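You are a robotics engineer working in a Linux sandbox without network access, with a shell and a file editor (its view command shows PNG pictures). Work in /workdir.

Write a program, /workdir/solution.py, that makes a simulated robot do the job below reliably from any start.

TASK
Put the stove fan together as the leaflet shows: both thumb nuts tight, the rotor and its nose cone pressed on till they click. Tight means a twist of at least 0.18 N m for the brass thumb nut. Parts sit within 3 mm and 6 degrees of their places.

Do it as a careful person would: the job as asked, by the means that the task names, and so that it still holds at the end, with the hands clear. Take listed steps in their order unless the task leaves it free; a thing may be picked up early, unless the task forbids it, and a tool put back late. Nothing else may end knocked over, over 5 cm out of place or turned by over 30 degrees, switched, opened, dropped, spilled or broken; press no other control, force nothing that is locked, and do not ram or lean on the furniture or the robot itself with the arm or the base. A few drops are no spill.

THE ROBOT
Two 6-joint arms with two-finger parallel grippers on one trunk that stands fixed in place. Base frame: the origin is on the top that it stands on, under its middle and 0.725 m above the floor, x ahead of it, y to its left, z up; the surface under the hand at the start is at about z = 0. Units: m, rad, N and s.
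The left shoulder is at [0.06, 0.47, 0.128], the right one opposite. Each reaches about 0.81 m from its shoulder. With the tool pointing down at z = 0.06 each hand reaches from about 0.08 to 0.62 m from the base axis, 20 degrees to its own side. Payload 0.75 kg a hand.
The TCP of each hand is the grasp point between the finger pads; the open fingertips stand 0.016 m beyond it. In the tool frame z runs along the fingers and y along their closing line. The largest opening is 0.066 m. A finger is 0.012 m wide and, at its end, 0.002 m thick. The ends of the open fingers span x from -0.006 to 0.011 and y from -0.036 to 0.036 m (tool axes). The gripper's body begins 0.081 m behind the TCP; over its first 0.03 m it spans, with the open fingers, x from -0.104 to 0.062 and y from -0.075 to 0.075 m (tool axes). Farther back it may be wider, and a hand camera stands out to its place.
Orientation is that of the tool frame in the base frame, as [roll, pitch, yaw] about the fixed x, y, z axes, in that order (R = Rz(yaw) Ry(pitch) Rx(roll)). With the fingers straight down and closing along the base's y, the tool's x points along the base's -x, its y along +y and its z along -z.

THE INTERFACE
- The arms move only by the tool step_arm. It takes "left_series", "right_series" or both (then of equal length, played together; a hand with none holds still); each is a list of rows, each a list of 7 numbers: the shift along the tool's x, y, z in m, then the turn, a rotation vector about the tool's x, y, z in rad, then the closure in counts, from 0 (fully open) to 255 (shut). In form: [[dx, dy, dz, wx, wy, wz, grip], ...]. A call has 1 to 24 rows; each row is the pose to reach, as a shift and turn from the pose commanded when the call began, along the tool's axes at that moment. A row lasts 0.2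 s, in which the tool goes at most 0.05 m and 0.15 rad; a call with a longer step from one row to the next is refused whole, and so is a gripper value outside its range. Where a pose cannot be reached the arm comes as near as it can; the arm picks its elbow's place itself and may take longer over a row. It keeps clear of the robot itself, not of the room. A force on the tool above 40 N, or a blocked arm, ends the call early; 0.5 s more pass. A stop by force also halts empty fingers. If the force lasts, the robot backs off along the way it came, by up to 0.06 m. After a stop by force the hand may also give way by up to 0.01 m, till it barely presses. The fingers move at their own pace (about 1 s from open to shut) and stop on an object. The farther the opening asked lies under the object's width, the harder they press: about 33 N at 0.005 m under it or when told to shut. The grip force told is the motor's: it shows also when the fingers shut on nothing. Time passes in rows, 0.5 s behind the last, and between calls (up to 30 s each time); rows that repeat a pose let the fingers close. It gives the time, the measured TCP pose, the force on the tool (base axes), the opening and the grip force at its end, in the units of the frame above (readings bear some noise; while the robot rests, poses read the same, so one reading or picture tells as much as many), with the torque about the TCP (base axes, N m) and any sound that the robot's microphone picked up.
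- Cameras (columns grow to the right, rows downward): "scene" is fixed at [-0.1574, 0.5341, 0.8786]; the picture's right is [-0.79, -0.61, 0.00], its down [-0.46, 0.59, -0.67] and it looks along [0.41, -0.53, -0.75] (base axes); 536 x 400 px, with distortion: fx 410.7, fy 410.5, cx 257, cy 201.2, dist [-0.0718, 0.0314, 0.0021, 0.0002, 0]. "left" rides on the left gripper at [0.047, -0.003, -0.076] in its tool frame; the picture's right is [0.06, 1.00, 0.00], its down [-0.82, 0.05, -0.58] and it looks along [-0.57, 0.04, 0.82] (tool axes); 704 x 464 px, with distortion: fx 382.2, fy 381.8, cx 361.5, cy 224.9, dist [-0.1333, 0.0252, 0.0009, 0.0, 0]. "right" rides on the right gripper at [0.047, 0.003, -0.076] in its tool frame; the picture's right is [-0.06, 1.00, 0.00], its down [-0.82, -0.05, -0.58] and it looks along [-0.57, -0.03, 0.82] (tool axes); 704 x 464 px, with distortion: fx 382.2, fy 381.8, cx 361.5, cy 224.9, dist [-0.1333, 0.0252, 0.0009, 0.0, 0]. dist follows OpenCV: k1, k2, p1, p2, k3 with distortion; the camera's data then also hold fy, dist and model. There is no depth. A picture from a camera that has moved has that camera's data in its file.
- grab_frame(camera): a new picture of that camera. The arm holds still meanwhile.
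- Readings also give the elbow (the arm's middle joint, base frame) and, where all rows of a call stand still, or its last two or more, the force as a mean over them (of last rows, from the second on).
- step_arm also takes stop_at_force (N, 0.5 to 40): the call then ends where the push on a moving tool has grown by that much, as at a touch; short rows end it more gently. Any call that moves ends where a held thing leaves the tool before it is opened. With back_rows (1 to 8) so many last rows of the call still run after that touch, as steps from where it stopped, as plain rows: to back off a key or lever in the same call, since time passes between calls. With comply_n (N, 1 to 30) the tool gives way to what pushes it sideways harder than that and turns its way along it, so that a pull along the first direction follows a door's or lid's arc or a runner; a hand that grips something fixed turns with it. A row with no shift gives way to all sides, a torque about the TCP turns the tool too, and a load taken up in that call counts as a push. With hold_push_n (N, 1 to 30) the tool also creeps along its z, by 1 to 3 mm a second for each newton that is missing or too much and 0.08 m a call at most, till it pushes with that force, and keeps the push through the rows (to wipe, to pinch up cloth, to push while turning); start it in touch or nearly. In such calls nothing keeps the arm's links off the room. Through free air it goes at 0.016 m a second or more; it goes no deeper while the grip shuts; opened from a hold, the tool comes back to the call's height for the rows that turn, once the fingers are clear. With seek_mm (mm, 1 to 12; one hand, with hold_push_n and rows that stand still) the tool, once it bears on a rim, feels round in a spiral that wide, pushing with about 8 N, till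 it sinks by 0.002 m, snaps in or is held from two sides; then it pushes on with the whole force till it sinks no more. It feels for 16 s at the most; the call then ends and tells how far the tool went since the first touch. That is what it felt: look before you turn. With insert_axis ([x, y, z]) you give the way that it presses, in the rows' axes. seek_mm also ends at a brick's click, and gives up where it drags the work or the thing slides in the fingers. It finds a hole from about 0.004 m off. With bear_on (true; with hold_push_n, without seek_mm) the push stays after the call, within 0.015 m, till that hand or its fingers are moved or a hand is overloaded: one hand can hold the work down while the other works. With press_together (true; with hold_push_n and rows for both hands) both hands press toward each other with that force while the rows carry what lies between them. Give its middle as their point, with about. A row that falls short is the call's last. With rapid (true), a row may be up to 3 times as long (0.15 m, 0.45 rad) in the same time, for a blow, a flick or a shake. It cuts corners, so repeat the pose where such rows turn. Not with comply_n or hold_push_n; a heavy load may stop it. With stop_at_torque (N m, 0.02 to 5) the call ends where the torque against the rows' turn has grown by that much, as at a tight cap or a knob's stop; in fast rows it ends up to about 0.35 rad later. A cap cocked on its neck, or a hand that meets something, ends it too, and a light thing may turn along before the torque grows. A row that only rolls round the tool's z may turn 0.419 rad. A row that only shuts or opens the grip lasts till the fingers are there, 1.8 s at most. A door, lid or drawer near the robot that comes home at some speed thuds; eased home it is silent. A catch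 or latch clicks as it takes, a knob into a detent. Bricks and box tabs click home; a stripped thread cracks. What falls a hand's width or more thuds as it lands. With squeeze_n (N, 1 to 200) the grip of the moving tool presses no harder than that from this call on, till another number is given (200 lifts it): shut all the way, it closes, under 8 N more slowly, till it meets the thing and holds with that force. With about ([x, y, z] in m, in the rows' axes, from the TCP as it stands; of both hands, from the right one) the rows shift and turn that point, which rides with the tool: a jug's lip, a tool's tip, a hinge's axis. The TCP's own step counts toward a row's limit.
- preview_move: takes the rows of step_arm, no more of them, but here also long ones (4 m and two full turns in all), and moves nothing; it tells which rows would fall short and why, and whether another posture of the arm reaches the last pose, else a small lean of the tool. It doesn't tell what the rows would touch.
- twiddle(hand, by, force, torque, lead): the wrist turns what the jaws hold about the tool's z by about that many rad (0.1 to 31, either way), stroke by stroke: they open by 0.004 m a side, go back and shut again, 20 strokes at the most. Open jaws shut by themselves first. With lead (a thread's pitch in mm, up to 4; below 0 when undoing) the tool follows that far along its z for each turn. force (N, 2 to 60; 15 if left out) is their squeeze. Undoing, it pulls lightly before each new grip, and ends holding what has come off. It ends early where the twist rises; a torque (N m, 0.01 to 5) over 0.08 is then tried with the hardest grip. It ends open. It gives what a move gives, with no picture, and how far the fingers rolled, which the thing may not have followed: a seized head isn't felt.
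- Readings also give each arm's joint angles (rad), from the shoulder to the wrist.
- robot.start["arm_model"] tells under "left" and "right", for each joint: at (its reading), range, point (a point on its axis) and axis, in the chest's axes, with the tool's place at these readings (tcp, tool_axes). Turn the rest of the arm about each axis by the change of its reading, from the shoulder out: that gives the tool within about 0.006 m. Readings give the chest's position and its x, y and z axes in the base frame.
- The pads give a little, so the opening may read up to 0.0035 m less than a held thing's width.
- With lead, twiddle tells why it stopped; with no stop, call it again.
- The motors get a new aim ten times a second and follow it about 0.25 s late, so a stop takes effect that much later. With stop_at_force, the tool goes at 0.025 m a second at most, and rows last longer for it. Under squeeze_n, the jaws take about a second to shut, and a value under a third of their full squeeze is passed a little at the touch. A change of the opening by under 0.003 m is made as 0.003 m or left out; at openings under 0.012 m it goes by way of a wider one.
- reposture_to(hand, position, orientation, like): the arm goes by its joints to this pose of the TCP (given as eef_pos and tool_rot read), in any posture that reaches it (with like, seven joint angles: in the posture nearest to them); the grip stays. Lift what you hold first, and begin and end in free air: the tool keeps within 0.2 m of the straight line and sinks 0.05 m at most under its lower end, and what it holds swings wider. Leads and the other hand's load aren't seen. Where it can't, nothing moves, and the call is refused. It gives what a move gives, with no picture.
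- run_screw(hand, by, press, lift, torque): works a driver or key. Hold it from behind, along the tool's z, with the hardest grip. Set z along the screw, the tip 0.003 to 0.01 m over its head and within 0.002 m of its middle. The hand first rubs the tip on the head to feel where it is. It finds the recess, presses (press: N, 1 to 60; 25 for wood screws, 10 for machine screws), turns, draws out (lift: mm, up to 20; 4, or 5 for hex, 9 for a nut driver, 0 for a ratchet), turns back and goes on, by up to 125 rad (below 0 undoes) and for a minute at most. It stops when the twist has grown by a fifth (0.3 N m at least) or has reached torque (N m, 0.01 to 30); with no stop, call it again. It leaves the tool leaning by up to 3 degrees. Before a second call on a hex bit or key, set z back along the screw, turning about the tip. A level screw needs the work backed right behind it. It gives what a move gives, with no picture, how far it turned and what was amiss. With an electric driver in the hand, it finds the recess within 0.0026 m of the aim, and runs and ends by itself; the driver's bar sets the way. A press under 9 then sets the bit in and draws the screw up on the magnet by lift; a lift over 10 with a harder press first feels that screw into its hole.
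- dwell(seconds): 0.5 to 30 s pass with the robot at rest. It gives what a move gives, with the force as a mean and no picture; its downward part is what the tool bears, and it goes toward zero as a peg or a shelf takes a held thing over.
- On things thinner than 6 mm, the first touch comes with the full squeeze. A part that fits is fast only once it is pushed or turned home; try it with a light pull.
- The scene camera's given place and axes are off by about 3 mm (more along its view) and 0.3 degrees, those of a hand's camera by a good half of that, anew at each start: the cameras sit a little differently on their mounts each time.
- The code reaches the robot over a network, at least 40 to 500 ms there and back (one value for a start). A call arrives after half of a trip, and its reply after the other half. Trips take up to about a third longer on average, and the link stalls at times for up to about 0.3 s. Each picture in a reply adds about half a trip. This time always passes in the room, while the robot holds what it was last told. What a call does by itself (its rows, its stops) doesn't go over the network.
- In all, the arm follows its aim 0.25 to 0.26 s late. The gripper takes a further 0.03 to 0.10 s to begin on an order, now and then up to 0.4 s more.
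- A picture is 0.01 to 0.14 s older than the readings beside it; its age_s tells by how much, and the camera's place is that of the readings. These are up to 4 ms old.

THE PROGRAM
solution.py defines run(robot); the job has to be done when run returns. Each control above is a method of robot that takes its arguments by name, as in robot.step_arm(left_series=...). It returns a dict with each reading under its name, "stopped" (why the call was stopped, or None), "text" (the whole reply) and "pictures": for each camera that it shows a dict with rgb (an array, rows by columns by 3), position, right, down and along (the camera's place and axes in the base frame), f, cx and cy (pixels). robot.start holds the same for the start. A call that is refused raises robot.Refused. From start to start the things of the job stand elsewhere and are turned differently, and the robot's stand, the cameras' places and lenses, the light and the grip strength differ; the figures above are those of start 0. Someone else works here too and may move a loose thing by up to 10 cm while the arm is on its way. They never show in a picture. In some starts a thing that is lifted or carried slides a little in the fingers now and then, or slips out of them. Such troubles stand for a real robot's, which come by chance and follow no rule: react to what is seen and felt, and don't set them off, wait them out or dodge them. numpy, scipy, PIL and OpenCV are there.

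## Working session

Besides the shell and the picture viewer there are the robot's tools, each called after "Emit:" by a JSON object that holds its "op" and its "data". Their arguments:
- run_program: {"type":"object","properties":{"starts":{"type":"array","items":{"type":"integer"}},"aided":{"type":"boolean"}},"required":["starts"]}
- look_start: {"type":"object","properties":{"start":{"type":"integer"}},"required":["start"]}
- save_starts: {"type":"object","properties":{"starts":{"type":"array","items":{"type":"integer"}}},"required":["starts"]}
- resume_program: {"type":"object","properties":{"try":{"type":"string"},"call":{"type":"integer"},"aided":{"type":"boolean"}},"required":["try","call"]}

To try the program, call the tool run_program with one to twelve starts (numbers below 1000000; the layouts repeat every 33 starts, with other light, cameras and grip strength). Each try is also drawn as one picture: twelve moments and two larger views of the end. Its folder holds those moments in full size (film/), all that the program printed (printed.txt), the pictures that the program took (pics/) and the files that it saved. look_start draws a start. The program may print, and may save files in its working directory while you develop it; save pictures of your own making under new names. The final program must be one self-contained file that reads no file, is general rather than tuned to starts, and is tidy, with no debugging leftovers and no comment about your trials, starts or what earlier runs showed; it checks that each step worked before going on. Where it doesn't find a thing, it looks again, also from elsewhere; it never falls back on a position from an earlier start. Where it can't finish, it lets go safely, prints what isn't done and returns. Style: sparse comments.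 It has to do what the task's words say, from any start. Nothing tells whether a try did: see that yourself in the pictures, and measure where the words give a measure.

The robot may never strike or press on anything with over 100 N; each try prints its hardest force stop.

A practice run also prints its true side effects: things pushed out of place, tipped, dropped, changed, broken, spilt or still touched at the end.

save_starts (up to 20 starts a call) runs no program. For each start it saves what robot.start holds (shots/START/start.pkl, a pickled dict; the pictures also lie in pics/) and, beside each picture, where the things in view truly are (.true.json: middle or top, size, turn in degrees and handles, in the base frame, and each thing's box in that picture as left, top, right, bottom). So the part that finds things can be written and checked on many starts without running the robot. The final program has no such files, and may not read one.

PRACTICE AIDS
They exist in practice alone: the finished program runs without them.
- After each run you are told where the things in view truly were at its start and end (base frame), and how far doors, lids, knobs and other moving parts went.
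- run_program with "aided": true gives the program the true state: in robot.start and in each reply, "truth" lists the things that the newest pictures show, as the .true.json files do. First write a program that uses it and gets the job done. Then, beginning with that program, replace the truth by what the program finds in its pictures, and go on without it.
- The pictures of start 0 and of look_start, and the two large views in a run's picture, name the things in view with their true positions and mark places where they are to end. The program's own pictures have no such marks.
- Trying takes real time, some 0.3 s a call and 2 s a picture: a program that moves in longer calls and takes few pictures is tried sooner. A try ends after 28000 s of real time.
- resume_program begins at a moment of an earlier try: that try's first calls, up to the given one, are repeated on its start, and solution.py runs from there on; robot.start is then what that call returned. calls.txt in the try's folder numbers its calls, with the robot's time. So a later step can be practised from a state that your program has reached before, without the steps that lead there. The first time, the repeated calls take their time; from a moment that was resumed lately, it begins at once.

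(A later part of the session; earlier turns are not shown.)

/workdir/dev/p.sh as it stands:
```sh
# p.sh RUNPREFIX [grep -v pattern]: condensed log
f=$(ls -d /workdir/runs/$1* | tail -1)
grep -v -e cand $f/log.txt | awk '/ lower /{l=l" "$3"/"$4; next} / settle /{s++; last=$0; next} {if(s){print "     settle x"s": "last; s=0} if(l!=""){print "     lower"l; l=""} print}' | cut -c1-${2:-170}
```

Emit:
{"op": "run_program", "data": {"starts": [0,1,2,3,4,5]}}

```text
start 0: the program ran to its end; ended at 549 s after 337 calls; force stops 0; side effects: none; picture: runs/025_start0/film.png
truly, at the start (base frame, m): stove fan stand middle [0.282, 0.061, 0.087], turned 88.0 degrees; thermoelectric tile middle [0.249, 0.35, 0.016], turned -110.0 degrees; finned heat sink middle [0.15, -0.118, 0.028], turned -118.0 degrees; fan motor middle [0.364, 0.198, 0.014], turned -104.0 degrees; motor strap middle [0.062, 0.198, 0.009], turned 134.0 degrees; steel spacer middle [0.332, 0.386, 0.007], turned -125.0 degrees; steel spacer middle [0.363, 0.0, 0.007], turned 90.0 degrees; brass thumb nut middle [0.385, -0.422, 0.008], turned -171.0 degrees; brass thumb nut middle [0.3, -0.44, 0.008], turned -34.0 degrees; three-vaned rotor middle [0.379, -0.207, 0.016], turned 120.0 degrees; nose cone middle [0.405, -0.354, 0.01], turned 176.0 degrees; leaflet middle [0.554, 0.169, 0.118], turned -96.0 degrees; fountain cover middle [0.245, -0.62, 0.013], turned -90.0 degrees; tile rest middle [0.249, 0.35, 0.007], turned -110.0 degrees
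truly, at the end (base frame, m): stove fan stand middle [0.189, 0.005, 0.087], turned 1.0 degrees; thermoelectric tile middle [0.188, 0.005, 0.11], turned -89.0 degrees; finned heat sink middle [0.188, 0.005, 0.14], turned -179.0 degrees; fan motor middle [0.189, -0.01, 0.147], turned 0.0 degrees; motor strap middle [0.188, 0.004, 0.157], turned -180.0 degrees; steel spacer middle [0.363, 0.0, 0.007], turned 90.0 degrees; brass thumb nut middle [0.385, -0.422, 0.008], turned -171.0 degrees; brass thumb nut middle [0.3, -0.44, 0.008], turned -34.0 degrees; three-vaned rotor middle [0.379, -0.207, 0.016], turned 120.0 degrees; nose cone middle [0.405, -0.354, 0.01], turned 176.0 degrees; tile rest middle [0.249, 0.35, 0.007], turned -110.0 degrees; fountain cover middle [0.245, -0.62, 0.013], turned -90.0 degrees; new fountain filter middle [0.06, -0.7, 0.014], turned -90.0 degrees
Trouble while fitting the sink: the sink is not where it was
Trouble while fitting the strap: the strap does not sit right
Trouble while fitting the strap: no way to move the strap
Trouble while fitting the strap: no way to move the strap
END ['fitting the strap', 'fitting the spacer']

start 1: the program ran to its end; ended at 1145 s after 757 calls; force stops 0; side effects: none; picture: runs/025_start1/film.png
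truly, at the start (base frame, m): stove fan stand middle [0.174, 0.022, 0.087], turned 133.0 degrees; thermoelectric tile middle [0.263, 0.341, 0.016], turned -90.0 degrees; finned heat sink middle [0.148, 0.18, 0.028], turned 177.0 degrees; fan motor middle [0.301, 0.242, 0.014], turned -120.0 degrees; motor strap middle [0.37, 0.31, 0.009], turned 12.0 degrees; steel spacer middle [0.408, -0.021, 0.007], turned -61.0 degrees; steel spacer middle [0.252, -0.191, 0.007], turned 150.0 degrees; brass thumb nut middle [0.39, 0.064, 0.008], turned 14.0 degrees; brass thumb nut middle [0.121, -0.237, 0.008], turned -26.0 degrees; three-vaned rotor middle [0.505, -0.251, 0.016], turned -14.0 degrees; nose cone middle [0.15, -0.096, 0.01], turned -118.0 degrees; leaflet middle [0.562, 0.2, 0.118], turned -91.0 degrees; tile rest middle [0.263, 0.341, 0.007], turned -90.0 degrees
truly, at the end (base frame, m): stove fan stand middle [0.213, 0.025, 0.087], turned -45.0 degrees; finned heat sink middle [0.213, 0.023, 0.141], turned 135.0 degrees; fan motor middle [0.204, 0.015, 0.153], turned -45.0 degrees; motor strap middle [0.214, 0.024, 0.16], turned -45.0 degrees; steel spacer middle [0.187, 0.05, 0.166], turned -164.0 degrees; brass thumb nut middle [0.353, 0.133, 0.008], turned 24.0 degrees; brass thumb nut middle [0.238, -0.001, 0.173], turned 7.0 degrees; three-vaned rotor middle [0.505, -0.251, 0.016], turned -14.0 degrees; nose cone middle [0.15, -0.096, 0.01], turned -118.0 degrees; fountain cover middle [0.245, -0.57, 0.013], turned -90.0 degrees; tile rest middle [0.262, 0.339, 0.007], turned -90.0 degrees; new fountain filter middle [0.06, -0.65, 0.014], turned -90.0 degrees; leaflet middle [0.389, -0.82, 0.096], turned -90.0 degrees; cat fountain basin middle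 [0.13, -0.82, 0.054], turned -90.0 degrees
Trouble while running a thumb nut down: the stand is not where it was
Trouble while running a thumb nut down: the nut does not go in
Trouble while running a thumb nut down: the nut is not between the fingers
END ['finding the nut', 'running a thumb nut down']

start 2: the program ran to its end; ended at 1198 s after 630 calls; force stops 0; side effects: none; picture: runs/025_start2/film.png
truly, at the start (base frame, m): stove fan stand middle [0.218, 0.003, 0.087], turned 73.0 degrees; thermoelectric tile middle [0.242, 0.316, 0.016], turned -81.0 degrees; finned heat sink middle [0.362, 0.047, 0.028], turned -58.0 degrees; fan motor middle [0.27, 0.175, 0.014], turned -86.0 degrees; motor strap middle [0.405, 0.255, 0.009], turned 111.0 degrees; steel spacer middle [0.144, 0.268, 0.007], turned 53.0 degrees; steel spacer middle [0.401, -0.112, 0.007], turned 60.0 degrees; brass thumb nut middle [0.445, -0.124, 0.008], turned 36.0 degrees; brass thumb nut middle [0.495, -0.17, 0.008], turned -8.0 degrees; three-vaned rotor middle [0.35, -0.274, 0.016], turned 92.0 degrees; nose cone middle [0.203, -0.384, 0.01], turned 125.0 degrees; leaflet middle [0.569, 0.184, 0.118], turned -89.0 degrees; tile rest middle [0.242, 0.316, 0.007], turned -81.0 degrees
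truly, at the end (base frame, m): stove fan stand middle [0.191, 0.021, 0.087], turned -35.0 degrees; finned heat sink middle [0.192, 0.021, 0.14], turned -36.0 degrees; fan motor middle [0.184, 0.01, 0.147], turned -37.0 degrees; motor strap middle [0.191, 0.02, 0.155], turned -36.0 degrees; steel spacer middle [0.162, 0.042, 0.157], turned 60.0 degrees; brass thumb nut middle [0.221, 0.0, 0.173], turned -158.0 degrees; brass thumb nut middle [0.495, -0.17, 0.008], turned -8.0 degrees; three-vaned rotor middle [0.35, -0.274, 0.016], turned 92.0 degrees; nose cone middle [0.203, -0.384, 0.01], turned 125.0 degrees; fountain cover middle [0.245, -0.62, 0.013], turned -90.0 degrees; tile rest middle [0.242, 0.316, 0.007], turned -81.0 degrees
Trouble while running a thumb nut down: the stand is not where it was
Trouble while running a thumb nut down: the nut is not where it was
Trouble while finding the nut: the nut is nowhere to be seen
Trouble while finding the nut: the nut is nowhere to be seen
Trouble while finding the nut: the nut is nowhere to be seen
END ['finding the nut', 'running a thumb nut down']

start 3: the program ran to its end; ended at 1247 s after 807 calls; force stops 0; side effects: none; picture: runs/025_start3/film.png
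truly, at the start (base frame, m): stove fan stand middle [0.206, -0.263, 0.087], turned -13.0 degrees; thermoelectric tile middle [0.189, 0.21, 0.016], turned -66.0 degrees; finned heat sink middle [0.253, 0.027, 0.028], turned -171.0 degrees; fan motor middle [0.279, 0.104, 0.014], turned -119.0 degrees; motor strap middle [0.378, 0.125, 0.009], turned -87.0 degrees; steel spacer middle [0.376, 0.269, 0.007], turned 64.0 degrees; steel spacer middle [0.43, -0.056, 0.007], turned -54.0 degrees; brass thumb nut middle [0.192, -0.369, 0.008], turned -73.0 degrees; brass thumb nut middle [0.339, -0.102, 0.008], turned 121.0 degrees; three-vaned rotor middle [0.473, -0.325, 0.016], turned -91.0 degrees; nose cone middle [0.282, -0.172, 0.01], turned 120.0 degrees; leaflet middle [0.569, 0.18, 0.118], turned -90.0 degrees; fountain cover middle [0.245, -0.62, 0.013], turned -90.0 degrees; tile rest middle [0.189, 0.21, 0.007], turned -66.0 degrees
truly, at the end (base frame, m): stove fan stand middle [0.174, 0.022, 0.087], turned -53.0 degrees; thermoelectric tile middle [0.174, 0.022, 0.11], turned -142.0 degrees; finned heat sink middle [0.173, 0.021, 0.14], turned 127.0 degrees; fan motor middle [0.163, 0.014, 0.147], turned -53.0 degrees; motor strap middle [0.173, 0.021, 0.155], turned 127.0 degrees; steel spacer middle [0.195, -0.007, 0.157], turned 41.0 degrees; steel spacer middle [0.152, 0.05, 0.157], turned -166.0 degrees; brass thumb nut middle [0.196, -0.007, 0.172], turned 153.0 degrees; brass thumb nut middle [0.152, 0.051, 0.172], turned -104.0 degrees; three-vaned rotor middle [0.473, -0.325, 0.016], turned -91.0 degrees; nose cone middle [0.282, -0.172, 0.01], turned 120.0 degrees; fountain cover middle [0.245, -0.62, 0.013], turned -90.0 degrees; tile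 rest middle [0.188, 0.211, 0.007], turned -66.0 degrees; new fountain filter middle [0.06, -0.7, 0.014], turned -90.0 degrees
Trouble while setting up the stand: the sink is not where it was
Trouble while tightening a thumb nut: the right arm was stopped: stopped in row 4 (right hand): the held thing
Trouble while tightening a thumb nut: the stand is not where it was
Trouble while tightening a thumb nut: the stand is not where it was
END ['finding the stand', 'finding the tile']

start 4: the program did not end by itself; ended at 41 s after 42 calls; force stops 0; side effects: none; picture: runs/025_start4/film.png
truly, at the start (base frame, m): stove fan stand middle [0.489, -0.157, 0.087], turned 102.0 degrees; thermoelectric tile middle [0.203, 0.324, 0.016], turned -111.0 degrees; finned heat sink middle [0.152, 0.023, 0.028], turned -4.0 degrees; fan motor middle [0.34, 0.189, 0.014], turned -114.0 degrees; motor strap middle [0.354, 0.317, 0.009], turned -117.0 degrees; steel spacer middle [0.363, -0.11, 0.007], turned 78.0 degrees; steel spacer middle [0.346, -0.281, 0.007], turned -81.0 degrees; brass thumb nut middle [0.32, -0.219, 0.008], turned 78.0 degrees; brass thumb nut middle [0.264, -0.013, 0.008], turned 169.0 degrees; three-vaned rotor middle [0.248, -0.348, 0.016], turned 177.0 degrees; nose cone middle [0.289, -0.12, 0.01], turned 13.0 degrees; leaflet middle [0.569, 0.182, 0.118], turned -94.0 degrees; tile rest middle [0.203, 0.324, 0.007], turned -111.0 degrees
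truly, at the end (base frame, m): stove fan stand middle [0.489, -0.157, 0.087], turned 102.0 degrees; thermoelectric tile middle [0.203, 0.324, 0.016], turned -111.0 degrees; finned heat sink middle [0.152, 0.023, 0.028], turned -4.0 degrees; fan motor middle [0.34, 0.189, 0.014], turned -114.0 degrees; motor strap middle [0.354, 0.317, 0.009], turned -117.0 degrees; steel spacer middle [0.363, -0.11, 0.007], turned 78.0 degrees; steel spacer middle [0.346, -0.281, 0.007], turned -81.0 degrees; brass thumb nut middle [0.32, -0.219, 0.008], turned 78.0 degrees; brass thumb nut middle [0.264, -0.013, 0.008], turned 169.0 degrees; three-vaned rotor middle [0.248, -0.348, 0.016], turned 177.0 degrees; nose cone middle [0.289, -0.12, 0.01], turned 13.0 degrees; fountain cover middle [0.245, -0.62, 0.013], turned -90.0 degrees; tile rest middle [0.203, 0.324, 0.007], turned -111.0 degrees

start 5: the program ran to its end; ended at 880 s after 610 calls; force stops 0; side effects: none; picture: runs/025_start5/film.png
truly, at the start (base frame, m): stove fan stand middle [0.298, -0.03, 0.087], turned 51.0 degrees; thermoelectric tile middle [0.231, 0.149, 0.016], turned -105.0 degrees; finned heat sink middle [0.444, -0.196, 0.028], turned -164.0 degrees; fan motor middle [0.367, 0.102, 0.014], turned -86.0 degrees; motor strap middle [0.366, 0.276, 0.009], turned 178.0 degrees; steel spacer middle [0.285, 0.354, 0.007], turned -45.0 degrees; steel spacer middle [0.298, 0.098, 0.007], turned -104.0 degrees; brass thumb nut middle [0.424, -0.314, 0.008], turned -98.0 degrees; brass thumb nut middle [0.24, -0.152, 0.008], turned -85.0 degrees; three-vaned rotor middle [0.252, -0.264, 0.016], turned 10.0 degrees; nose cone middle [0.413, -0.433, 0.01], turned 42.0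 degrees; tile rest middle [0.231, 0.149, 0.007], turned -105.0 degrees; leaflet middle [0.557, 0.109, 0.118], turned -88.0 degrees
truly, at the end (base frame, m): stove fan stand middle [0.209, 0.002, 0.087], turned -8.0 degrees; thermoelectric tile middle [0.209, 0.002, 0.11], turned -98.0 degrees; finned heat sink middle [0.21, 0.002, 0.14], turned 172.0 degrees; fan motor middle [0.207, -0.011, 0.147], turned -8.0 degrees; motor strap middle [0.21, 0.002, 0.155], turned 172.0 degrees; steel spacer middle [0.245, -0.002, 0.157], turned -36.0 degrees; steel spacer middle [0.175, 0.008, 0.157], turned -165.0 degrees; brass thumb nut middle [0.245, -0.003, 0.173], turned 48.0 degrees; brass thumb nut middle [0.16, 0.005, 0.167], turned -80.0 degrees; three-vaned rotor middle [0.252, -0.264, 0.016], turned 10.0 degrees; nose cone middle [0.413, -0.433, 0.01], turned 42.0 degrees; fountain cover middle [0.245, -0.67, 0.013], turned -90.0 degrees; tile rest middle [0.231, 0.149, 0.007], turned -105.0 degrees
Trouble while running a thumb nut down: the stand is not where it was
Trouble while running a thumb nut down: the nut is not where it was
Trouble while finding the nut: the nut is nowhere to be seen
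Trouble while finding the nut: the nut is nowhere to be seen
Trouble while running a thumb nut down: no way to move the nut
END ['running a thumb nut down', 'tightening a thumb nut']
```

```bash
cd /workdir; for s in 0 1 2 3 5; do echo "--- $s"; grep -E -e ' (in|seated|result) ' -e '^Trouble' runs/025_start$s/log.txt | awk '/ in /{z=$0; gsub(/.*\[|\].*/,"",z); split(z,a," "); printf "%s in:%s(%s,%s,%s) ",$1,$3,a[1],a[2],a[3]; next} / seated | result /{z=$0; gsub(/.*\[|\].*/,"",z); split(z,a," "); printf "%s(%s,%s,%s|%d,%d)",substr($2,1,3),a[1],a[2],a[3],a[4],a[5]; if($2=="result")print ""; else printf " "; next} {print substr($0,15,70)}'; done; tail -3 runs/025_start4/log.txt | cut -c1-200; cat runs/025_start4/printed.txt | tail -5
```

```text
--- 0
154 in:tile(-0.6,0.8,-0.2) sea(-0.6,0.8,1.1|40,3) res(-0.6,1.,1.6|0,0)
fitting the sink: the sink is not where it was
234 in:sink(-0.8,1.,-5.8) sea(-0.2,0.2,0.2|-4,0) res(-1.1,-0.6,0.5|-6,1)
279 in:motor(0.3,0.4,-1.6) sea(0.3,0.4,1.2|8,-2) res(0.1,-1.5,1.1|36,-5)
314 in:strap(-0.6,1.4,-8.4) sea(-0.2,0.8,3.3|-4,1) res(0.3,1.2,0.7|-115,12)
fitting the strap: the strap does not sit right
fitting the strap: no way to move the strap
fitting the strap: no way to move the strap
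--- 1
98 in:tile(-1.,-0.6,0.5) 114 in:tile(-0.6,0.3,-1.7) sea(-0.6,0.3,-0.4|-10,5) res(-1.,0.2,1.|-20,-6)
166 in:sink(-0.9,1.1,-9.1) sea(-0.1,1.,1.1|10,4) res(-0.5,-1.7,1.1|14,-9)
226 in:motor(0.8,-6.2,0.4) 236 in:motor(0.5,-1.4,-0.6) sea(0.5,-1.4,2.2|9,-6) res(0.1,0.3,0.4|-23,11)
271 in:strap(-0.4,0.9,2.3) 277 in:strap(0.5,-1.2,2.4) 289 in:strap(0.4,-1.6,2.2) 297 in:strap(1.6,0.1,2.) 305 in:strap(-0.9,0.8,2.2) 313 in:strap(0.,0.6,2.) 321 in:strap(1.4,-1.8,2.2) 329 in:strap(-1.5,-1.2,-7.2) sea(-0.9,-1.2,2.6|-1,3) res(-0.7,-1.3,0.9|-46,-17)
367 in:spacer(0.1,-1.4,-6.) sea(-0.9,-0.4,2.8|-8,-8) res(-0.4,-0.1,1.5|5,-6)
404 in:spacer(-2.,-0.8,-5.3) sea(-2.3,-0.4,3.3|-1,5) res(-1.,-0.4,1.2|7,-11)
444 in:nut(-0.9,-1.7,1.4) 456 in:nut(-0.7,-2.4,-2.2) [528] in:in(528,,) [540] in:in(540,,) [552] in:in(552,,) [563] in:in(563,,) [574] in:in(574,,) [592] in:in(592,,) running a thumb nut down: the stand is not where it was
645 in:nut(-1.1,-0.7,1.4) 650 in:nut(-0.7,0.5,2.4) 659 in:nut(0.5,-1.9,2.1) 666 in:nut(0.2,0.5,2.5) 671 in:nut(-1.7,-0.5,1.5) 678 in:nut(-0.4,0.6,2.5) 685 in:nut(0.4,-1.6,2.8) 692 in:nut(-1.5,-1.5,2.1) 702 in:nut(-0.3,1.6,3.1) 710 in:nut(-2.3,-0.1,2.6) running a thumb nut down: the nut does not go in
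running a thumb nut down: the nut is not between the fingers
--- 2
105 in:tile(-0.7,0.8,0.3) 111 in:tile(-0.7,-0.3,0.5) 117 in:tile(-0.8,-0.2,0.4) 125 in:tile(-0.5,0.,-1.5) sea(-0.5,0.,-0.2|0,-1) res(-0.6,0.6,1.|-3,1)
177 in:sink(0.9,-2.6,-7.6) sea(-1.,-0.4,0.5|-14,-2) res(-0.1,0.8,0.5|-2,2)
238 in:motor(0.5,0.7,-1.6) sea(0.5,0.7,1.2|5,1) res(0.4,-1.1,1.1|24,-8)
276 in:strap(0.5,-0.4,-5.6) sea(0.3,-1.2,3.4|2,-2) res(0.7,-2.4,0.8|37,-8)
312 in:spacer(-0.1,-0.8,-6.1) sea(0.5,-0.5,1.2|5,3) res(0.4,-1.,0.8|10,-4)
351 in:spacer(0.3,0.7,2.4) 360 in:spacer(-0.7,0.6,-4.8) sea(0.2,0.4,0.9|-6,8) res(0.1,-1.4,1.2|1,-3)
403 in:nut(0.5,-0.5,-3.6) [464] in:in(464,,) running a thumb nut down: the stand is not where it was
running a thumb nut down: the nut is not where it was
finding the nut: the nut is nowhere to be seen
finding the nut: the nut is nowhere to be seen
finding the nut: the nut is nowhere to be seen
--- 3
setting up the stand: the sink is not where it was
150 in:tile(-0.6,1.,0.2) 175 in:tile(-1.3,0.3,0.4) 182 in:tile(-1.,0.3,0.4) 202 in:tile(-0.6,-0.3,-1.6) sea(-0.6,-0.3,-0.3|4,-4) res(-0.7,0.6,1.5|-5,2)
237 in:sink(-0.1,0.1,-5.7) sea(-0.5,-0.1,-1.|16,0) res(0.9,-0.1,0.8|10,6)
287 in:motor(0.2,-0.5,-1.5) sea(0.2,-0.5,1.3|2,6) res(-0.3,1.7,-0.6|-40,-1)
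325 in:strap(0.,0.1,-5.2) sea(-0.4,-1.9,-1.|16,3) res(-0.6,-0.9,-1.|15,3)
366 in:spacer(-0.1,1.1,-5.6) sea(-0.3,-0.1,-1.3|17,1) res(-0.6,-0.2,0.9|-5,-15)
408 in:spacer(-0.2,0.4,-6.4) sea(-0.1,0.4,-1.9|-9,-12) res(-0.1,-0.1,0.9|3,0)
449 in:nut(-2.,1.3,-3.1) 551 in:nut(-0.9,-1.6,-3.7) [730] in:in(730,,) Trouble in:tightening(Trouble,while,tightening) tightening a thumb nut: the stand is not where it was
tightening a thumb nut: the stand is not where it was
--- 5
103 in:tile(-0.7,-0.1,-1.1) sea(-0.7,-0.1,0.2|-4,-1) res(-0.7,0.5,1.5|-8,3)
140 in:sink(-1.1,-0.3,3.3) 147 in:sink(-0.5,0.2,3.4) 155 in:sink(-0.8,-1.2,3.2) 159 in:sink(1.,1.,-5.) sea(1.1,0.2,0.1|-7,3) res(-0.3,-0.1,1.4|-4,12)
201 in:motor(0.4,-0.,-1.4) sea(0.4,-0.,1.4|10,-4) res(0.1,-1.6,1.2|20,-2)
243 in:strap(0.3,-0.1,-5.9) sea(0.8,-1.1,2.9|0,-1) res(0.2,-2.2,1.1|20,0)
285 in:spacer(0.5,-0.2,-6.8) sea(0.9,-0.2,0.7|15,-1) res(0.,-0.5,1.1|10,4)
326 in:spacer(0.,-0.6,-4.9) sea(0.4,-0.7,3.2|0,8) res(1.2,0.4,1.9|9,-3)
366 in:nut(-0.1,-0.5,-2.8) [422] in:in(422,,) 457 in:nut(0.6,0.7,2.4) 462 in:nut(-0.9,0.6,1.7) 470 in:nut(-0.2,0.6,-2.3) running a thumb nut down: the stand is not where it was
running a thumb nut down: the nut is not where it was
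finding the nut: the nut is nowhere to be seen
finding the nut: the nut is nowhere to be seen
running a thumb nut down: no way to move the nut
   cand tile on rest [370. 285.] 0.26
   cand tile on rest [ 292. -318.] 0.20
 42 tile on rest 881.9
```

```bash
cd /workdir; sh dev/p.sh 025_start2 150 | sed -n '/running a thumb/,$p' | grep -v -e 'hold nut' -e settle | sed -n '6,50p' | sed 's/look right//; s/spacer/sp/g' | cut -c1-120
```

```text
     lower 7.7/0.0 1.5/3.3 -0.1/4.3
 386 grip nut 24.8 [-1.3 -0.9  0.1 -7.6  8.1  1.6]
394  stand 0.52 sink 0.74 motor 0.30 strap 0.49 sp 0.69
395 aimed [ 0.7 -0.5  6.4 16.3 -1.2  1.4]
     lower 12.6/0.0 3.9/2.7 1.7/3.0 1.7/6.4 1.7/9.7 1.7/12.2 1.7/15.7 1.6/18.9
403  stand 0.52 sink 0.76 motor 0.30 strap 0.30
 403 in nut [ 0.5 -0.5 -3.6 -7.7 -7.4 -4.3]
 405 stroke 1505.9 False [ 20. 180.  60.] 24.5
410  stand 0.58 nut 0.90 tile 0.93 sink 0.64 motor 0.47 strap 0.52
     lower 3.3/0.0 2.4/6.0 -2.1/1.7 6.2/0.0 0.2/6.8
 415 regrip [-1.1  0.5 -0.2  0.2  3.4 -4.9] 5.9 [181.5   2.1] -4.0
 418 stroke 5500.0 False [-60. 190.  30.] 24.5
423  stand 0.66 nut 0.91 tile 0.93 sink 0.65 motor 0.49 strap 0.50
     lower 5.2/0.0 -2.8/-0.7 6.5/0.0 0.8/2.9
 428 regrip [ 0.1 -0.5 -0.8  6.4  1.  -2.6] 5.2 [182.2   1.7] -12.1
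 431 stroke 5490.0 False [ -80. -160.   40.] 23.1
436  stand 0.65 nut 0.90 tile 0.90 sink 0.66 motor 0.45 strap 0.44
     lower 3.5/0.0 0.6/0.9
 441 regrip [-0.   0.1 -0.6 -2.4  7.5  2.4] 4.4 [183.2   0.5] -29.7
 444 stroke 5478.0 False [-220.   30.   30.] 23.1
449  stand 0.64 nut 0.90 tile 0.89 sink 0.65 motor 0.44 strap 0.49
     lower 5.6/0.0 0.9/2.2
 451 regrip [ 0.1  0.6 -0.9  1.6  6.1 -2.9] 3.5 [183.4   0.6] -24.9
 454 stroke 5507.0 False [ 60. -40.  40.] 23.1
459  stand 0.64 nut 0.89 tile 0.87 sink 0.63 motor 0.40 strap 0.52
     lower 3.7/0.0 -0.1/0.3
 461 regrip [ 0.2 -0.1  0.1  1.1  5.5 -4.4] 2.7 [183.4   0.4] -30.5
   [464] stopped in row 18 (right hand): the torque grew by the amount asked; the commanded pose is now the measured one
 464 stroke 4777.0 True [  70. -200. -140.] 23.1
===== running a thumb nut down call 469
472  stand 0.16 sink 0.14 motor 0.29 strap 0.21 sp 0.18
473  stand 0.18 sink 0.19 motor 0.25 strap 0.29 sp 0.29
Trouble while running a thumb nut down: the stand is not where it was
   at confirm:1172 < inspect:1433 < bring:1461 < run_down:1561 < work:1752 Lost
===== getting the hands clear call 473
===== finding the stand call 477
 488 dial [-1.8  0.6]
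===== running a thumb nut down call 488
492  nut 0.04 cone 0.23
493  nut 0.03 cone 0.21
Trouble while running a thumb nut down: the nut is not where it was
   at confirm:1172 < pick:1230 < shift_aside:1346 < bring:1459 < run_down:1561 < work:1752 Lost
===== getting the hands clear call 493
===== finding the nut call 497
Trouble while finding the nut: the nut is nowhere to be seen
```

```bash
cd /workdir; grep -E 'wring|tight |^=====|Trouble' runs/025_start3/log.txt | sed -n '/tightening/,$p' | awk '/wring/{printf "%d:%d/%d/%d ",$3,$4,$5,$6; next}{print; }' | cut -c1-900 | head -14; ls runs/025_start4; cat dev/t3.py | head -40
```

```text
===== tightening a thumb nut call 611
16:93/30/12 45:52/10/11 68:72/60/12 370:52/60/15 670:52/50/15 965:104/50/11 1258:52/50/9 1555:83/60/5 1857:62/30/11 2155:83/40/9 2457:62/30/8 2758:52/30/5 3054:93/70/7 3358:52/20/7 3655:83/60/12 3955:83/30/5 4255:83/20/7 4559:41/20/8 4857:62/60/6 5157:62/50/8 5458:52/30/10 15:104/60/13 40:104/60/13 68:72/30/12 364:114/70/14 624:81/60/10 921:112/100/10 1178:175/180/6 1314:198/150/6 1443:180/210/5 1574:229/220/6  667 tight -0.2 [180.3 -26.3] -76.0
===== tightening a thumb nut call 668
21:41/70/11 42:83/50/9 65:104/60/8 354:93/60/17 655:83/30/8 957:62/30/9 1255:83/70/8 1557:62/50/8 1850:135/50/7 2047:108/130/8 2325:82/60/8 2623:103/80/5 2911:129/110/6 3124:125/90/6 3349:119/100/6 3588:146/140/7 3751:132/140/6 3948:186/170/8 4086:135/180/8 4278:160/210/12 4419:202/180/7 4547:177/250/8 4683:190/320/8 4805:284/330/9 4891:298/370/6 4971:305/380/6 5048:337/450/10 5128:337/440/11 2:239/330/8 12:395/450/15 40:364/470/14 126:301/430/13 208:280/380/9 312:124/90/11 534:174/220/10 665:252/280/13 770:224/280/6 894:131/160/13 1089:227/270/14 1206:193/240/7 1340:149/200/17 1490:152/130/10 Trouble while tightening a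 thumb nut: the right arm was stopped: stopped in row 4 (right hand): the held thing left the tool; the commanded pose is now the measured one
===== getting the hands clear call 730
===== tightening a thumb nut call 737
Trouble while tightening a thumb nut: the stand is not where it was
===== getting the hands clear call 741
===== finding the stand call 745
===== tightening a thumb nut call 756
3:228/270/16 21:301/350/11 49:270/370/11 134:362/430/7 209:414/440/8 241:341/450/10 323:320/410/15 405:299/390/6 506:82/110/14 792:228/250/5 913:149/130/8 1049:324/410/6 1127:345/410/5 1206:355/430/6 1286:355/450/5 1365:365/410/6 1448:334/400/5 1529:324/410/7 1598:438/500/12 1628:386/490/7 Trouble while tightening a thumb nut: the stand is not where it was
calls.txt
ck0000.pkl
film
film.png
lag.txt
log.txt
pics
printed.txt
solution.py
survey42.pkl
exec(open('/workdir/dev/load.py').read())
def DBG(tag,*a):
    if tag!='cand': print(tag,*a)
for run in sys.argv[1:]:
    st,sc,views=survey(run); print(run); sc.__class__=Job
    for kind,(n,*_) in WANTED.items():
        for i in range(n): t=sc.discover(kind,views); print(kind,None if t is None else round(miss(st['truth'],kind,t.T)),end='; ')
    sc.stand=sc.all('stand')[0]; sc.find_dial(views); print(np.degrees(yaw(sc.stand.T)),[t['yaw'] for t in st['truth'] if 'stand' in t['name']])
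    for a in sc.arms: print([sc.lookout(a,*l) is not None for l in LOOKOUTS].count(False),end=' ')
    t0=time.time()
    print([(x,y,[t.kind for t in sc.in_the_way(shift(x,y))]) for x in (0.18,0.22) for y in (0,)],time.time()-t0, len(sc.options(sc.stand)))
```

```bash
cd /workdir; sh dev/p.sh 025_start1 130 | sed -n '/fitting the motor/,/fitting the strap/p' | tail -16; sh dev/p.sh 025_start5 130 | sed -n '/^ 462 in/,/Trouble/p'
```

```text
     lower 21.5/0.0 13.6/3.7 5.9/5.1 4.7/14.5 4.6/14.1 4.6/18.8
226 hold motor 0.69 [ 0.6 -0.6 -0.8 -2.2 19.5  4.7] w 27.0
226 look left stand 0.70 sink 0.69 spacer 0.86
 226 in motor [  0.8  -6.2   0.4 -27.9   3.9  -2.2]
228 hold motor 0.69 [ -0.3   0.1   0.6  -2.3 -24.5  -0.9] w 27.0
228 look left stand 0.72 tile 0.63 sink 0.81 nut 0.95 spacer 0.90 cone 0.43
     settle x5:    232 settle [-0.3  0.1  0.   6.  -4.6  0.4] [ -3.3 -14.5  -6.1   6.1   6.9  -3.8] 9.1
232 aimed [ -0.4   0.2   8.9 -10.9 -10.1   0.2]
     lower 16.1/0.0 7.2/1.4 4.7/11.0 4.6/19.1
236 hold motor 0.68 [ 0.  -0.  -0.  -2.  -5.1  0.2] w 27.0
236 look left stand 0.75 sink 0.74 spacer 0.88
 236 in motor [ 0.5 -1.4 -0.6  9.2 -6.   2.9]
 236 seated motor [ 0.5 -1.4  2.2  9.2 -6.   2.9]
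242 look left stand 0.67 motor 0.57 sink 0.80 nut 0.86 spacer 0.88 cone 0.69
 242 result motor [  0.1   0.3   0.4 -23.7  11.1 -17.1]
===== fitting the strap call 242
 462 in nut [-0.9  0.6  1.7  0.9 -4.7  6.2]
464 hold nut 0.81 [ 0.3  0.  -0.7  1.5 -4.8 -0. ] w 24.8
464 look right stand 0.44 rest 0.77 sink 0.23 strap 0.29 nut 0.89 spacer 0.64 spacer 0.20
     settle x2:    465 settle [-0.1 -0.2  0.  -8.7  3.4  1.9] [ -0.5  -7.5 -13.7   1.2  14.6  -2.3] 7.8
465 aimed [-2.   0.1  7.7 -0.2 -6.6  1.8]
     lower 13.9/0.0 5.2/1.8 2.8/8.1 2.8/13.9 2.6/17.4
470 hold nut 0.83 [ 0.2  0.  -0.4 -1.3 -2.1  0. ] w 24.8
470 look right stand 0.41 rest 0.77 sink 0.23 motor 0.31 strap 0.35 nut 0.89 spacer 0.62
 470 in nut [-0.2  0.6 -2.3  4.9 13.4 -4.7]
 472 stroke 1421.5 False [-100.   10.   30.] 25.0
477 look right stand 0.34 nut 0.24 sink 0.35 motor 0.54 strap 0.26 nut 0.12
478 look right stand 0.32 nut 0.28 sink 0.35 motor 0.56 strap 0.28 nut 0.16
Trouble while running a thumb nut down: the stand is not where it was
```

```bash
cd /workdir; ls; wc -l src/*.py; cat src/a_geom.py src/b_shapes.py
```

```text
dev
pics
runs
shots
solution.py
src
start0
view
  115 src/a_geom.py
  157 src/b_shapes.py
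  151 src/c_view.py
  411 src/d_arm.py
  235 src/e_scene.py
  286 src/f_hands.py
  425 src/g_fan.py
   70 src/tail_dev.py
   27 src/tail_exp.py
    6 src/tail_survey.py
 1883 total
"""Puts the stove fan together with two arms, guided by the hand cameras.

Solid models of the parts are fitted to the edges in the pictures. One Kalman filter
takes these fits and learns both where the parts are and how far each arm's readings are off.
"""
from collections import Counter

import cv2
import numpy as np
from scipy.spatial import ConvexHull
from scipy.spatial.distance import cdist
from scipy.spatial.transform import Rotation

MM = 0.001
PI = np.pi
UP = np.array([0.0, 0.0, 1.0])
DOWN = np.diag([-1.0, 1.0, -1.0])
FAR = 90  # widest search for an outline, in pixels


class Failed(Exception):
    """A step that did not work out."""


class Lost(Failed):
    """A thing is not where it was thought to be."""

    def __init__(self, thing, how):
        super().__init__(f'the {thing.kind} {how}')
        self.thing = thing


# ---------------------------------------------------------------- geometry

def rot(w):
    return Rotation.from_rotvec(w).as_matrix()


def rotvec(R):
    return Rotation.from_matrix(R).as_rotvec()


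def about(axis, angle):
    """Rotation matrices about the x, y or z axis (0, 1, 2), for one angle or many."""
    i, j = (axis + 1) % 3, (axis + 2) % 3
    R = np.zeros(np.shape(angle) + (3, 3))
    R[..., axis, axis] = 1
    R[..., i, i] = R[..., j, j] = np.cos(angle)
    R[..., j, i] = np.sin(angle)
    R[..., i, j] = -R[..., j, i]
    return R


def pose(R=np.eye(3), p=(0, 0, 0)):
    T = np.zeros(np.shape(R)[:-2] + (4, 4))
    T[..., :3, :3], T[..., :3, 3], T[..., 3, 3] = R, p, 1
    return T


def shift(x=0.0, y=0.0, z=0.0):
    return pose(p=(x, y, z))


def turn(axis, angle):
    return pose(about(axis, angle))


def inv(T):
    return pose(T[:3, :3].T, -T[:3, :3].T @ T[:3, 3])


def twist(x):
    return pose(rot(x[3:]), x[:3])


def untwist(T):
    return np.r_[T[:3, 3], rotvec(T[:3, :3])]


def adjoint(T):
    R = T[:3, :3]
    return np.block([[R, np.cross(T[:3, 3], R.T).T], [np.zeros((3, 3)), R]])


def apply(T, P):
    return P @ np.swapaxes(T[..., :3, :3], -1, -2) + (T[..., None, :3, 3] if T.ndim > 2 else T[:3, 3])


def norm(v):
    return np.linalg.norm(v, axis=-1)


def unit(v):
    return v / (norm(v)[..., None] + 1e-12)


def wrap(a):
    return (a + PI) % (2 * PI) - PI


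def yaw(T):
    return np.arctan2(T[1, 0] - T[0, 1], T[0, 0] + T[1, 1])


def tilt(T):
    return np.arccos(np.clip(T[2, 2], -1, 1))


def upright(T):
    return pose(about(2, yaw(T)), T[:3, 3])


def between(A, B, s):
    return A @ twist(untwist(inv(A) @ B) * s)


# ---------------------------------------------------------------- models (mm, origin at the bottom centre)

def box(x0, x1, y0, y1, z0, z1):
    return np.array([[x, y, z] for x in (x0, x1) for y in (y0, y1) for z in (z0, z1)], float)


def ring(r, z, x=0.0, n=32):
    a = np.arange(n) * 2 * PI / n
    return np.c_[x + r * np.cos(a), r * np.sin(a), np.full(n, float(z))]


def lathe(profile, x=0.0, n=32):
    return np.vstack([ring(r, z, x, n) for r, z in profile])


def forward(solid, z):
    """Lays a solid of revolution along -y at height z."""
    return solid @ about(0, PI / 2).T + [0, 0, z]


def prism(xz, half):
    return np.array([[x, y, z] for x, z in xz for y in (-half, half)], float)


class Shape:
    """A union of convex solids with the rims of its holes, sampled along every edge that may show."""

    def __init__(self, solids, rims=(), step=1.5):
        solids = [s * MM for s in solids]
        corners = np.vstack(solids)
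        self.middle = (corners.min(0) + corners.max(0)) / 2
        self.radius, self.size = norm(corners[:, :2]).max(), norm(corners - self.middle).max()
        planes, edges, self.skins = [], [], []
        for v in solids:
            hull = ConvexHull(v)
            self.skins.append(v if len(v) > 24 else np.unique(np.linspace(v[:, None], v[None], 7).reshape(-1, 3), axis=0))
            eq = hull.equations
            planes.append(eq[np.unique(np.round(eq * [1e4, 1e4, 1e4, 1e6]), axis=0, return_index=True)[1]])
            for f, (tri, others) in enumerate(zip(hull.simplices, hull.neighbors)):
                for k, g in enumerate(others):
                    bend = eq[f, :3] @ eq[g, :3]
                    if g > f and bend < 0.99999:
                        edges.append((v[tri[k - 1]], v[tri[k - 2]], eq[f, :3], eq[g, :3], bend > 0.8, False))
        for v in rims:
            edges += [(v[k - 1] * MM, v[k] * MM, UP, UP, False, True) for k in range(len(v))]
        self.planes = np.vstack(planes)
        self.first = np.cumsum([0] + [len(p) for p in planes[:-1]])
        rows = []
        for a, b, n1, n2, smooth, rim in edges:
            steps = norm(b - a) / MM / step
            n = max(1, round(steps))
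            rows += [np.r_[a + (k + 0.5) / n * (b - a), unit(b - a), n1, n2, smooth, rim, min(1, steps / n)]
                     for k in range(n)]
        P, D, n1, n2, (smooth, rim, weight) = *np.split(np.array(rows)[:, :12], 4, axis=1), np.array(rows)[:, 12:].T
        buried = sum(self.distance(P + 1e-4 * (np.cos(a) * n1 + np.sin(a) * np.cross(D, n1))) < 0
                     for a in (np.arange(12) + 0.5) * PI / 6)
        keep = (rim > 0) | ((buried < 12) & ((buried != 6) | (smooth > 0)))
        self.P, self.D, self.n1, self.n2 = P[keep], D[keep], n1[keep], n2[keep]
        self.smooth, self.weight = smooth[keep] > 0, weight[keep]

    def distance(self, P):
        """A lower bound of each point's distance, negative inside."""
        return np.maximum.reduceat(P @ self.planes[:, :3].T + self.planes[:, 3], self.first, axis=1).min(1)

    def hides(self, P, eye):
        a = P @ self.planes[:, :3].T + self.planes[:, 3] + 5e-5
        b = self.planes[:, :3] @ eye + self.planes[:, 3] + 5e-5
        t = a / (a - b + 1e-15)
        enter = np.maximum.reduceat(np.where(a > 0, np.where(b > 0, 2, t), 0), self.first, axis=1)
        leave = np.minimum.reduceat(np.where(b > 0, t, 1), self.first, axis=1)
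        return (enter < leave).any(1)

    def visible(self, eye):
        sight = eye - self.P
        front1, front2 = (self.n1 * sight).sum(1) > 0, (self.n2 * sight).sum(1) > 0
        k = np.flatnonzero(np.where(self.smooth, front1 ^ front2, front1 | front2))
        return k[~self.hides(self.P[k], eye)] if len(k) else k


class Assembly(Shape):
    """A base shape with other shapes fixed on it."""

    def __init__(self, base, others):
        parts = [(base, np.eye(4))] + others
        self.P = np.vstack([apply(T, s.P) for s, T in parts])
        self.D, self.n1, self.n2 = np.hstack([np.stack([s.D, s.n1, s.n2]) @ T[:3, :3].T for s, T in parts])
        self.smooth, self.weight = np.hstack([s.smooth for s, _ in parts]), np.hstack([s.weight for s, _ in parts])
        self.planes = np.vstack([s.planes @ inv(T) for s, T in parts])
        starts = np.cumsum([0] + [len(s.planes) for s, _ in parts])
        self.first = np.hstack([s.first + start for (s, _), start in zip(parts, starts)])
        self.middle, self.radius = base.middle, base.radius
        self.size = norm(self.P - self.middle).max()


def stand_shape():
    solids = [box(-59.3, 59.3, -41.4, 41.4, 0, 7.5), box(-46, 46, -17.9, 17.9, 100, 108),
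              prism([(-33.6, 7.5), (33.6, 7.5), (-10.9, 45), (10.9, 45)], 17.4),
              prism([(-29.8, 100), (29.8, 100), (-10.9, 45), (10.9, 45)], 17.4),
              forward(lathe([(11.5, 17.4), (11.5, 21.7)]), 26.1)]
    for s in (-1, 1):
        solids += [lathe([(2.8, 108), (2.8, 173.8), (1.6, 175)], s * 36, 16),
                   box(s * 12.1, s * 46, -23.9, 23.9, 100, 108), box(s * 20.5, s * 23.5, -23.9, 23.9, 108, 110)]
        solids += [box(s * 12.1, s * 23.5, t * 20.5, t * 23.9, 108, 110) for t in (-1, 1)]
    return Shape(solids, step=2.5)


def rest_solids():
    return [box(-9.85, 9.85, -34.7, 34.7, 0, 14)] + [box(-29.9, 29.9, s * 26.2, s * 34.8, 0, 3.6) for s in (-1, 1)]


def sink_shape():
    solids = [box(-14.5, 14.5, -20, 20, 0, 20.2)]
    for s in (-1, 1):
        solids += [box(s * 14.5, s * 46, -20, 20, 0, 33), box(-14.5, 14.5, s * 13.45, s * 20, 20.2, 25.2)]
        for root, x, z in ((2.25, 80, 4.8), (9.4, 79.1, 17.75), (17.7, 77.1, 30.6), (24.3, 74.2, 42.9), (31, 70.5, 55)):
            n = 0.9 * unit(np.array([root - z, x - 46]))
            solids.append(prism([(p + a * n) * [s, 1] for p in ((45, root), (x, z)) for a in (-1, 1)], 20))
    return Shape(solids, [ring(3.65, 33, s * 36, 16) for s in (-1, 1)], 2.5)


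def motor_shape():
    body = [(sx * (9.7 + 4.3 * np.cos(a)), 14 + sz * (9.7 + 4.3 * np.sin(a)))
            for a in np.arange(5) * PI / 8 for sx in (-1, 1) for sz in (-1, 1)]
    return Shape([prism(body, 13), forward(lathe([(4.35, 13), (4.35, 26.6)], n=24), 14),
                  forward(lathe([(2.1, 26.6), (2.1, 38.2), (0.8, 41)], n=16), 14)], step=1.0)


def strap_shape():
    solids = [box(-17.85, 17.85, -10.85, 10.85, 15, 18.2)]
    for s in (-1, 1):
        solids += [box(s * 15, s * 17.85, -10.85, 10.85, 0, 15), box(s * 17.85, s * 46, -10.85, 10.85, 0, 4.2)]
    return Shape(solids, [ring(4, 4.2, s * 36.1, 16) for s in (-1, 1)])


def rotor_shape():
    outline = ((8, 5.5), (41, 18.3), (63.5, 19.2), (71, 17.7), (76, 11.6), (77, 7))
    blade = np.array([(x, s * y, z) for x, y in outline for s in (-1, 1) for z in (-0.5, 0.5)])
    blade = blade @ about(0, 0.28).T + [0, 0, 7]
    return Shape([lathe([(12.1, 0), (12.1, 24.6)]), lathe([(3.3, 24.6), (3.3, 32)], n=16)]
                 + [blade @ about(2, k * 2 * PI / 3).T for k in range(3)])


SHAPES = {
    'stand': stand_shape(), 'sink': sink_shape(), 'motor': motor_shape(), 'strap': strap_shape(),
    'rotor': rotor_shape(), 'tile': Shape([box(-20, 20, -20, 20, 0, 4)]), 'rest': Shape(rest_solids()),
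    'tile on rest': Shape(rest_solids() + [box(-20, 20, -20, 20, 14, 18)]),
    'spacer': Shape([lathe([(7.5, 0), (7.5, 13.7)])], [ring(3.5, 13.7, n=16)], 1.0),
    'nut': Shape([lathe([(13, 5.5), (13, 16)]), lathe([(7, 0), (7, 5.5)])], [ring(3.25, 16, n=16)], 1.0),
    'cone': Shape([lathe([(11.1, 0), (11.1, 10), (9.75, 13), (6.6, 17), (2, 19)])], step=1.0),
    'leaflet': Shape([prism([(-117, 0), (118, 236), (118, 0)], 210) @ about(2, PI / 2).T], step=8),
}
FIXTURES = Shape([lathe([(55, 0), (55, 130)], n=12), prism([(-30, 130), (30, 130), (-170, 600), (-100, 600)], 28)]
                 + [lathe([(110, 0), (110, 20)], 60, 12) + [0, s * 470, 0] for s in (-1, 1)]
                 + [lathe([(70, 0), (70, 150)], 60, 12) + [0, s * 470, 0] for s in (-1, 1)], step=500)
FINGER = np.array([(-32, 6.8, -50), (-3, 0.5, 14), (7, 0.5, 14), (7, 2, 14), (20.5, 22, -41), (30, 22, -53)]) * MM
```

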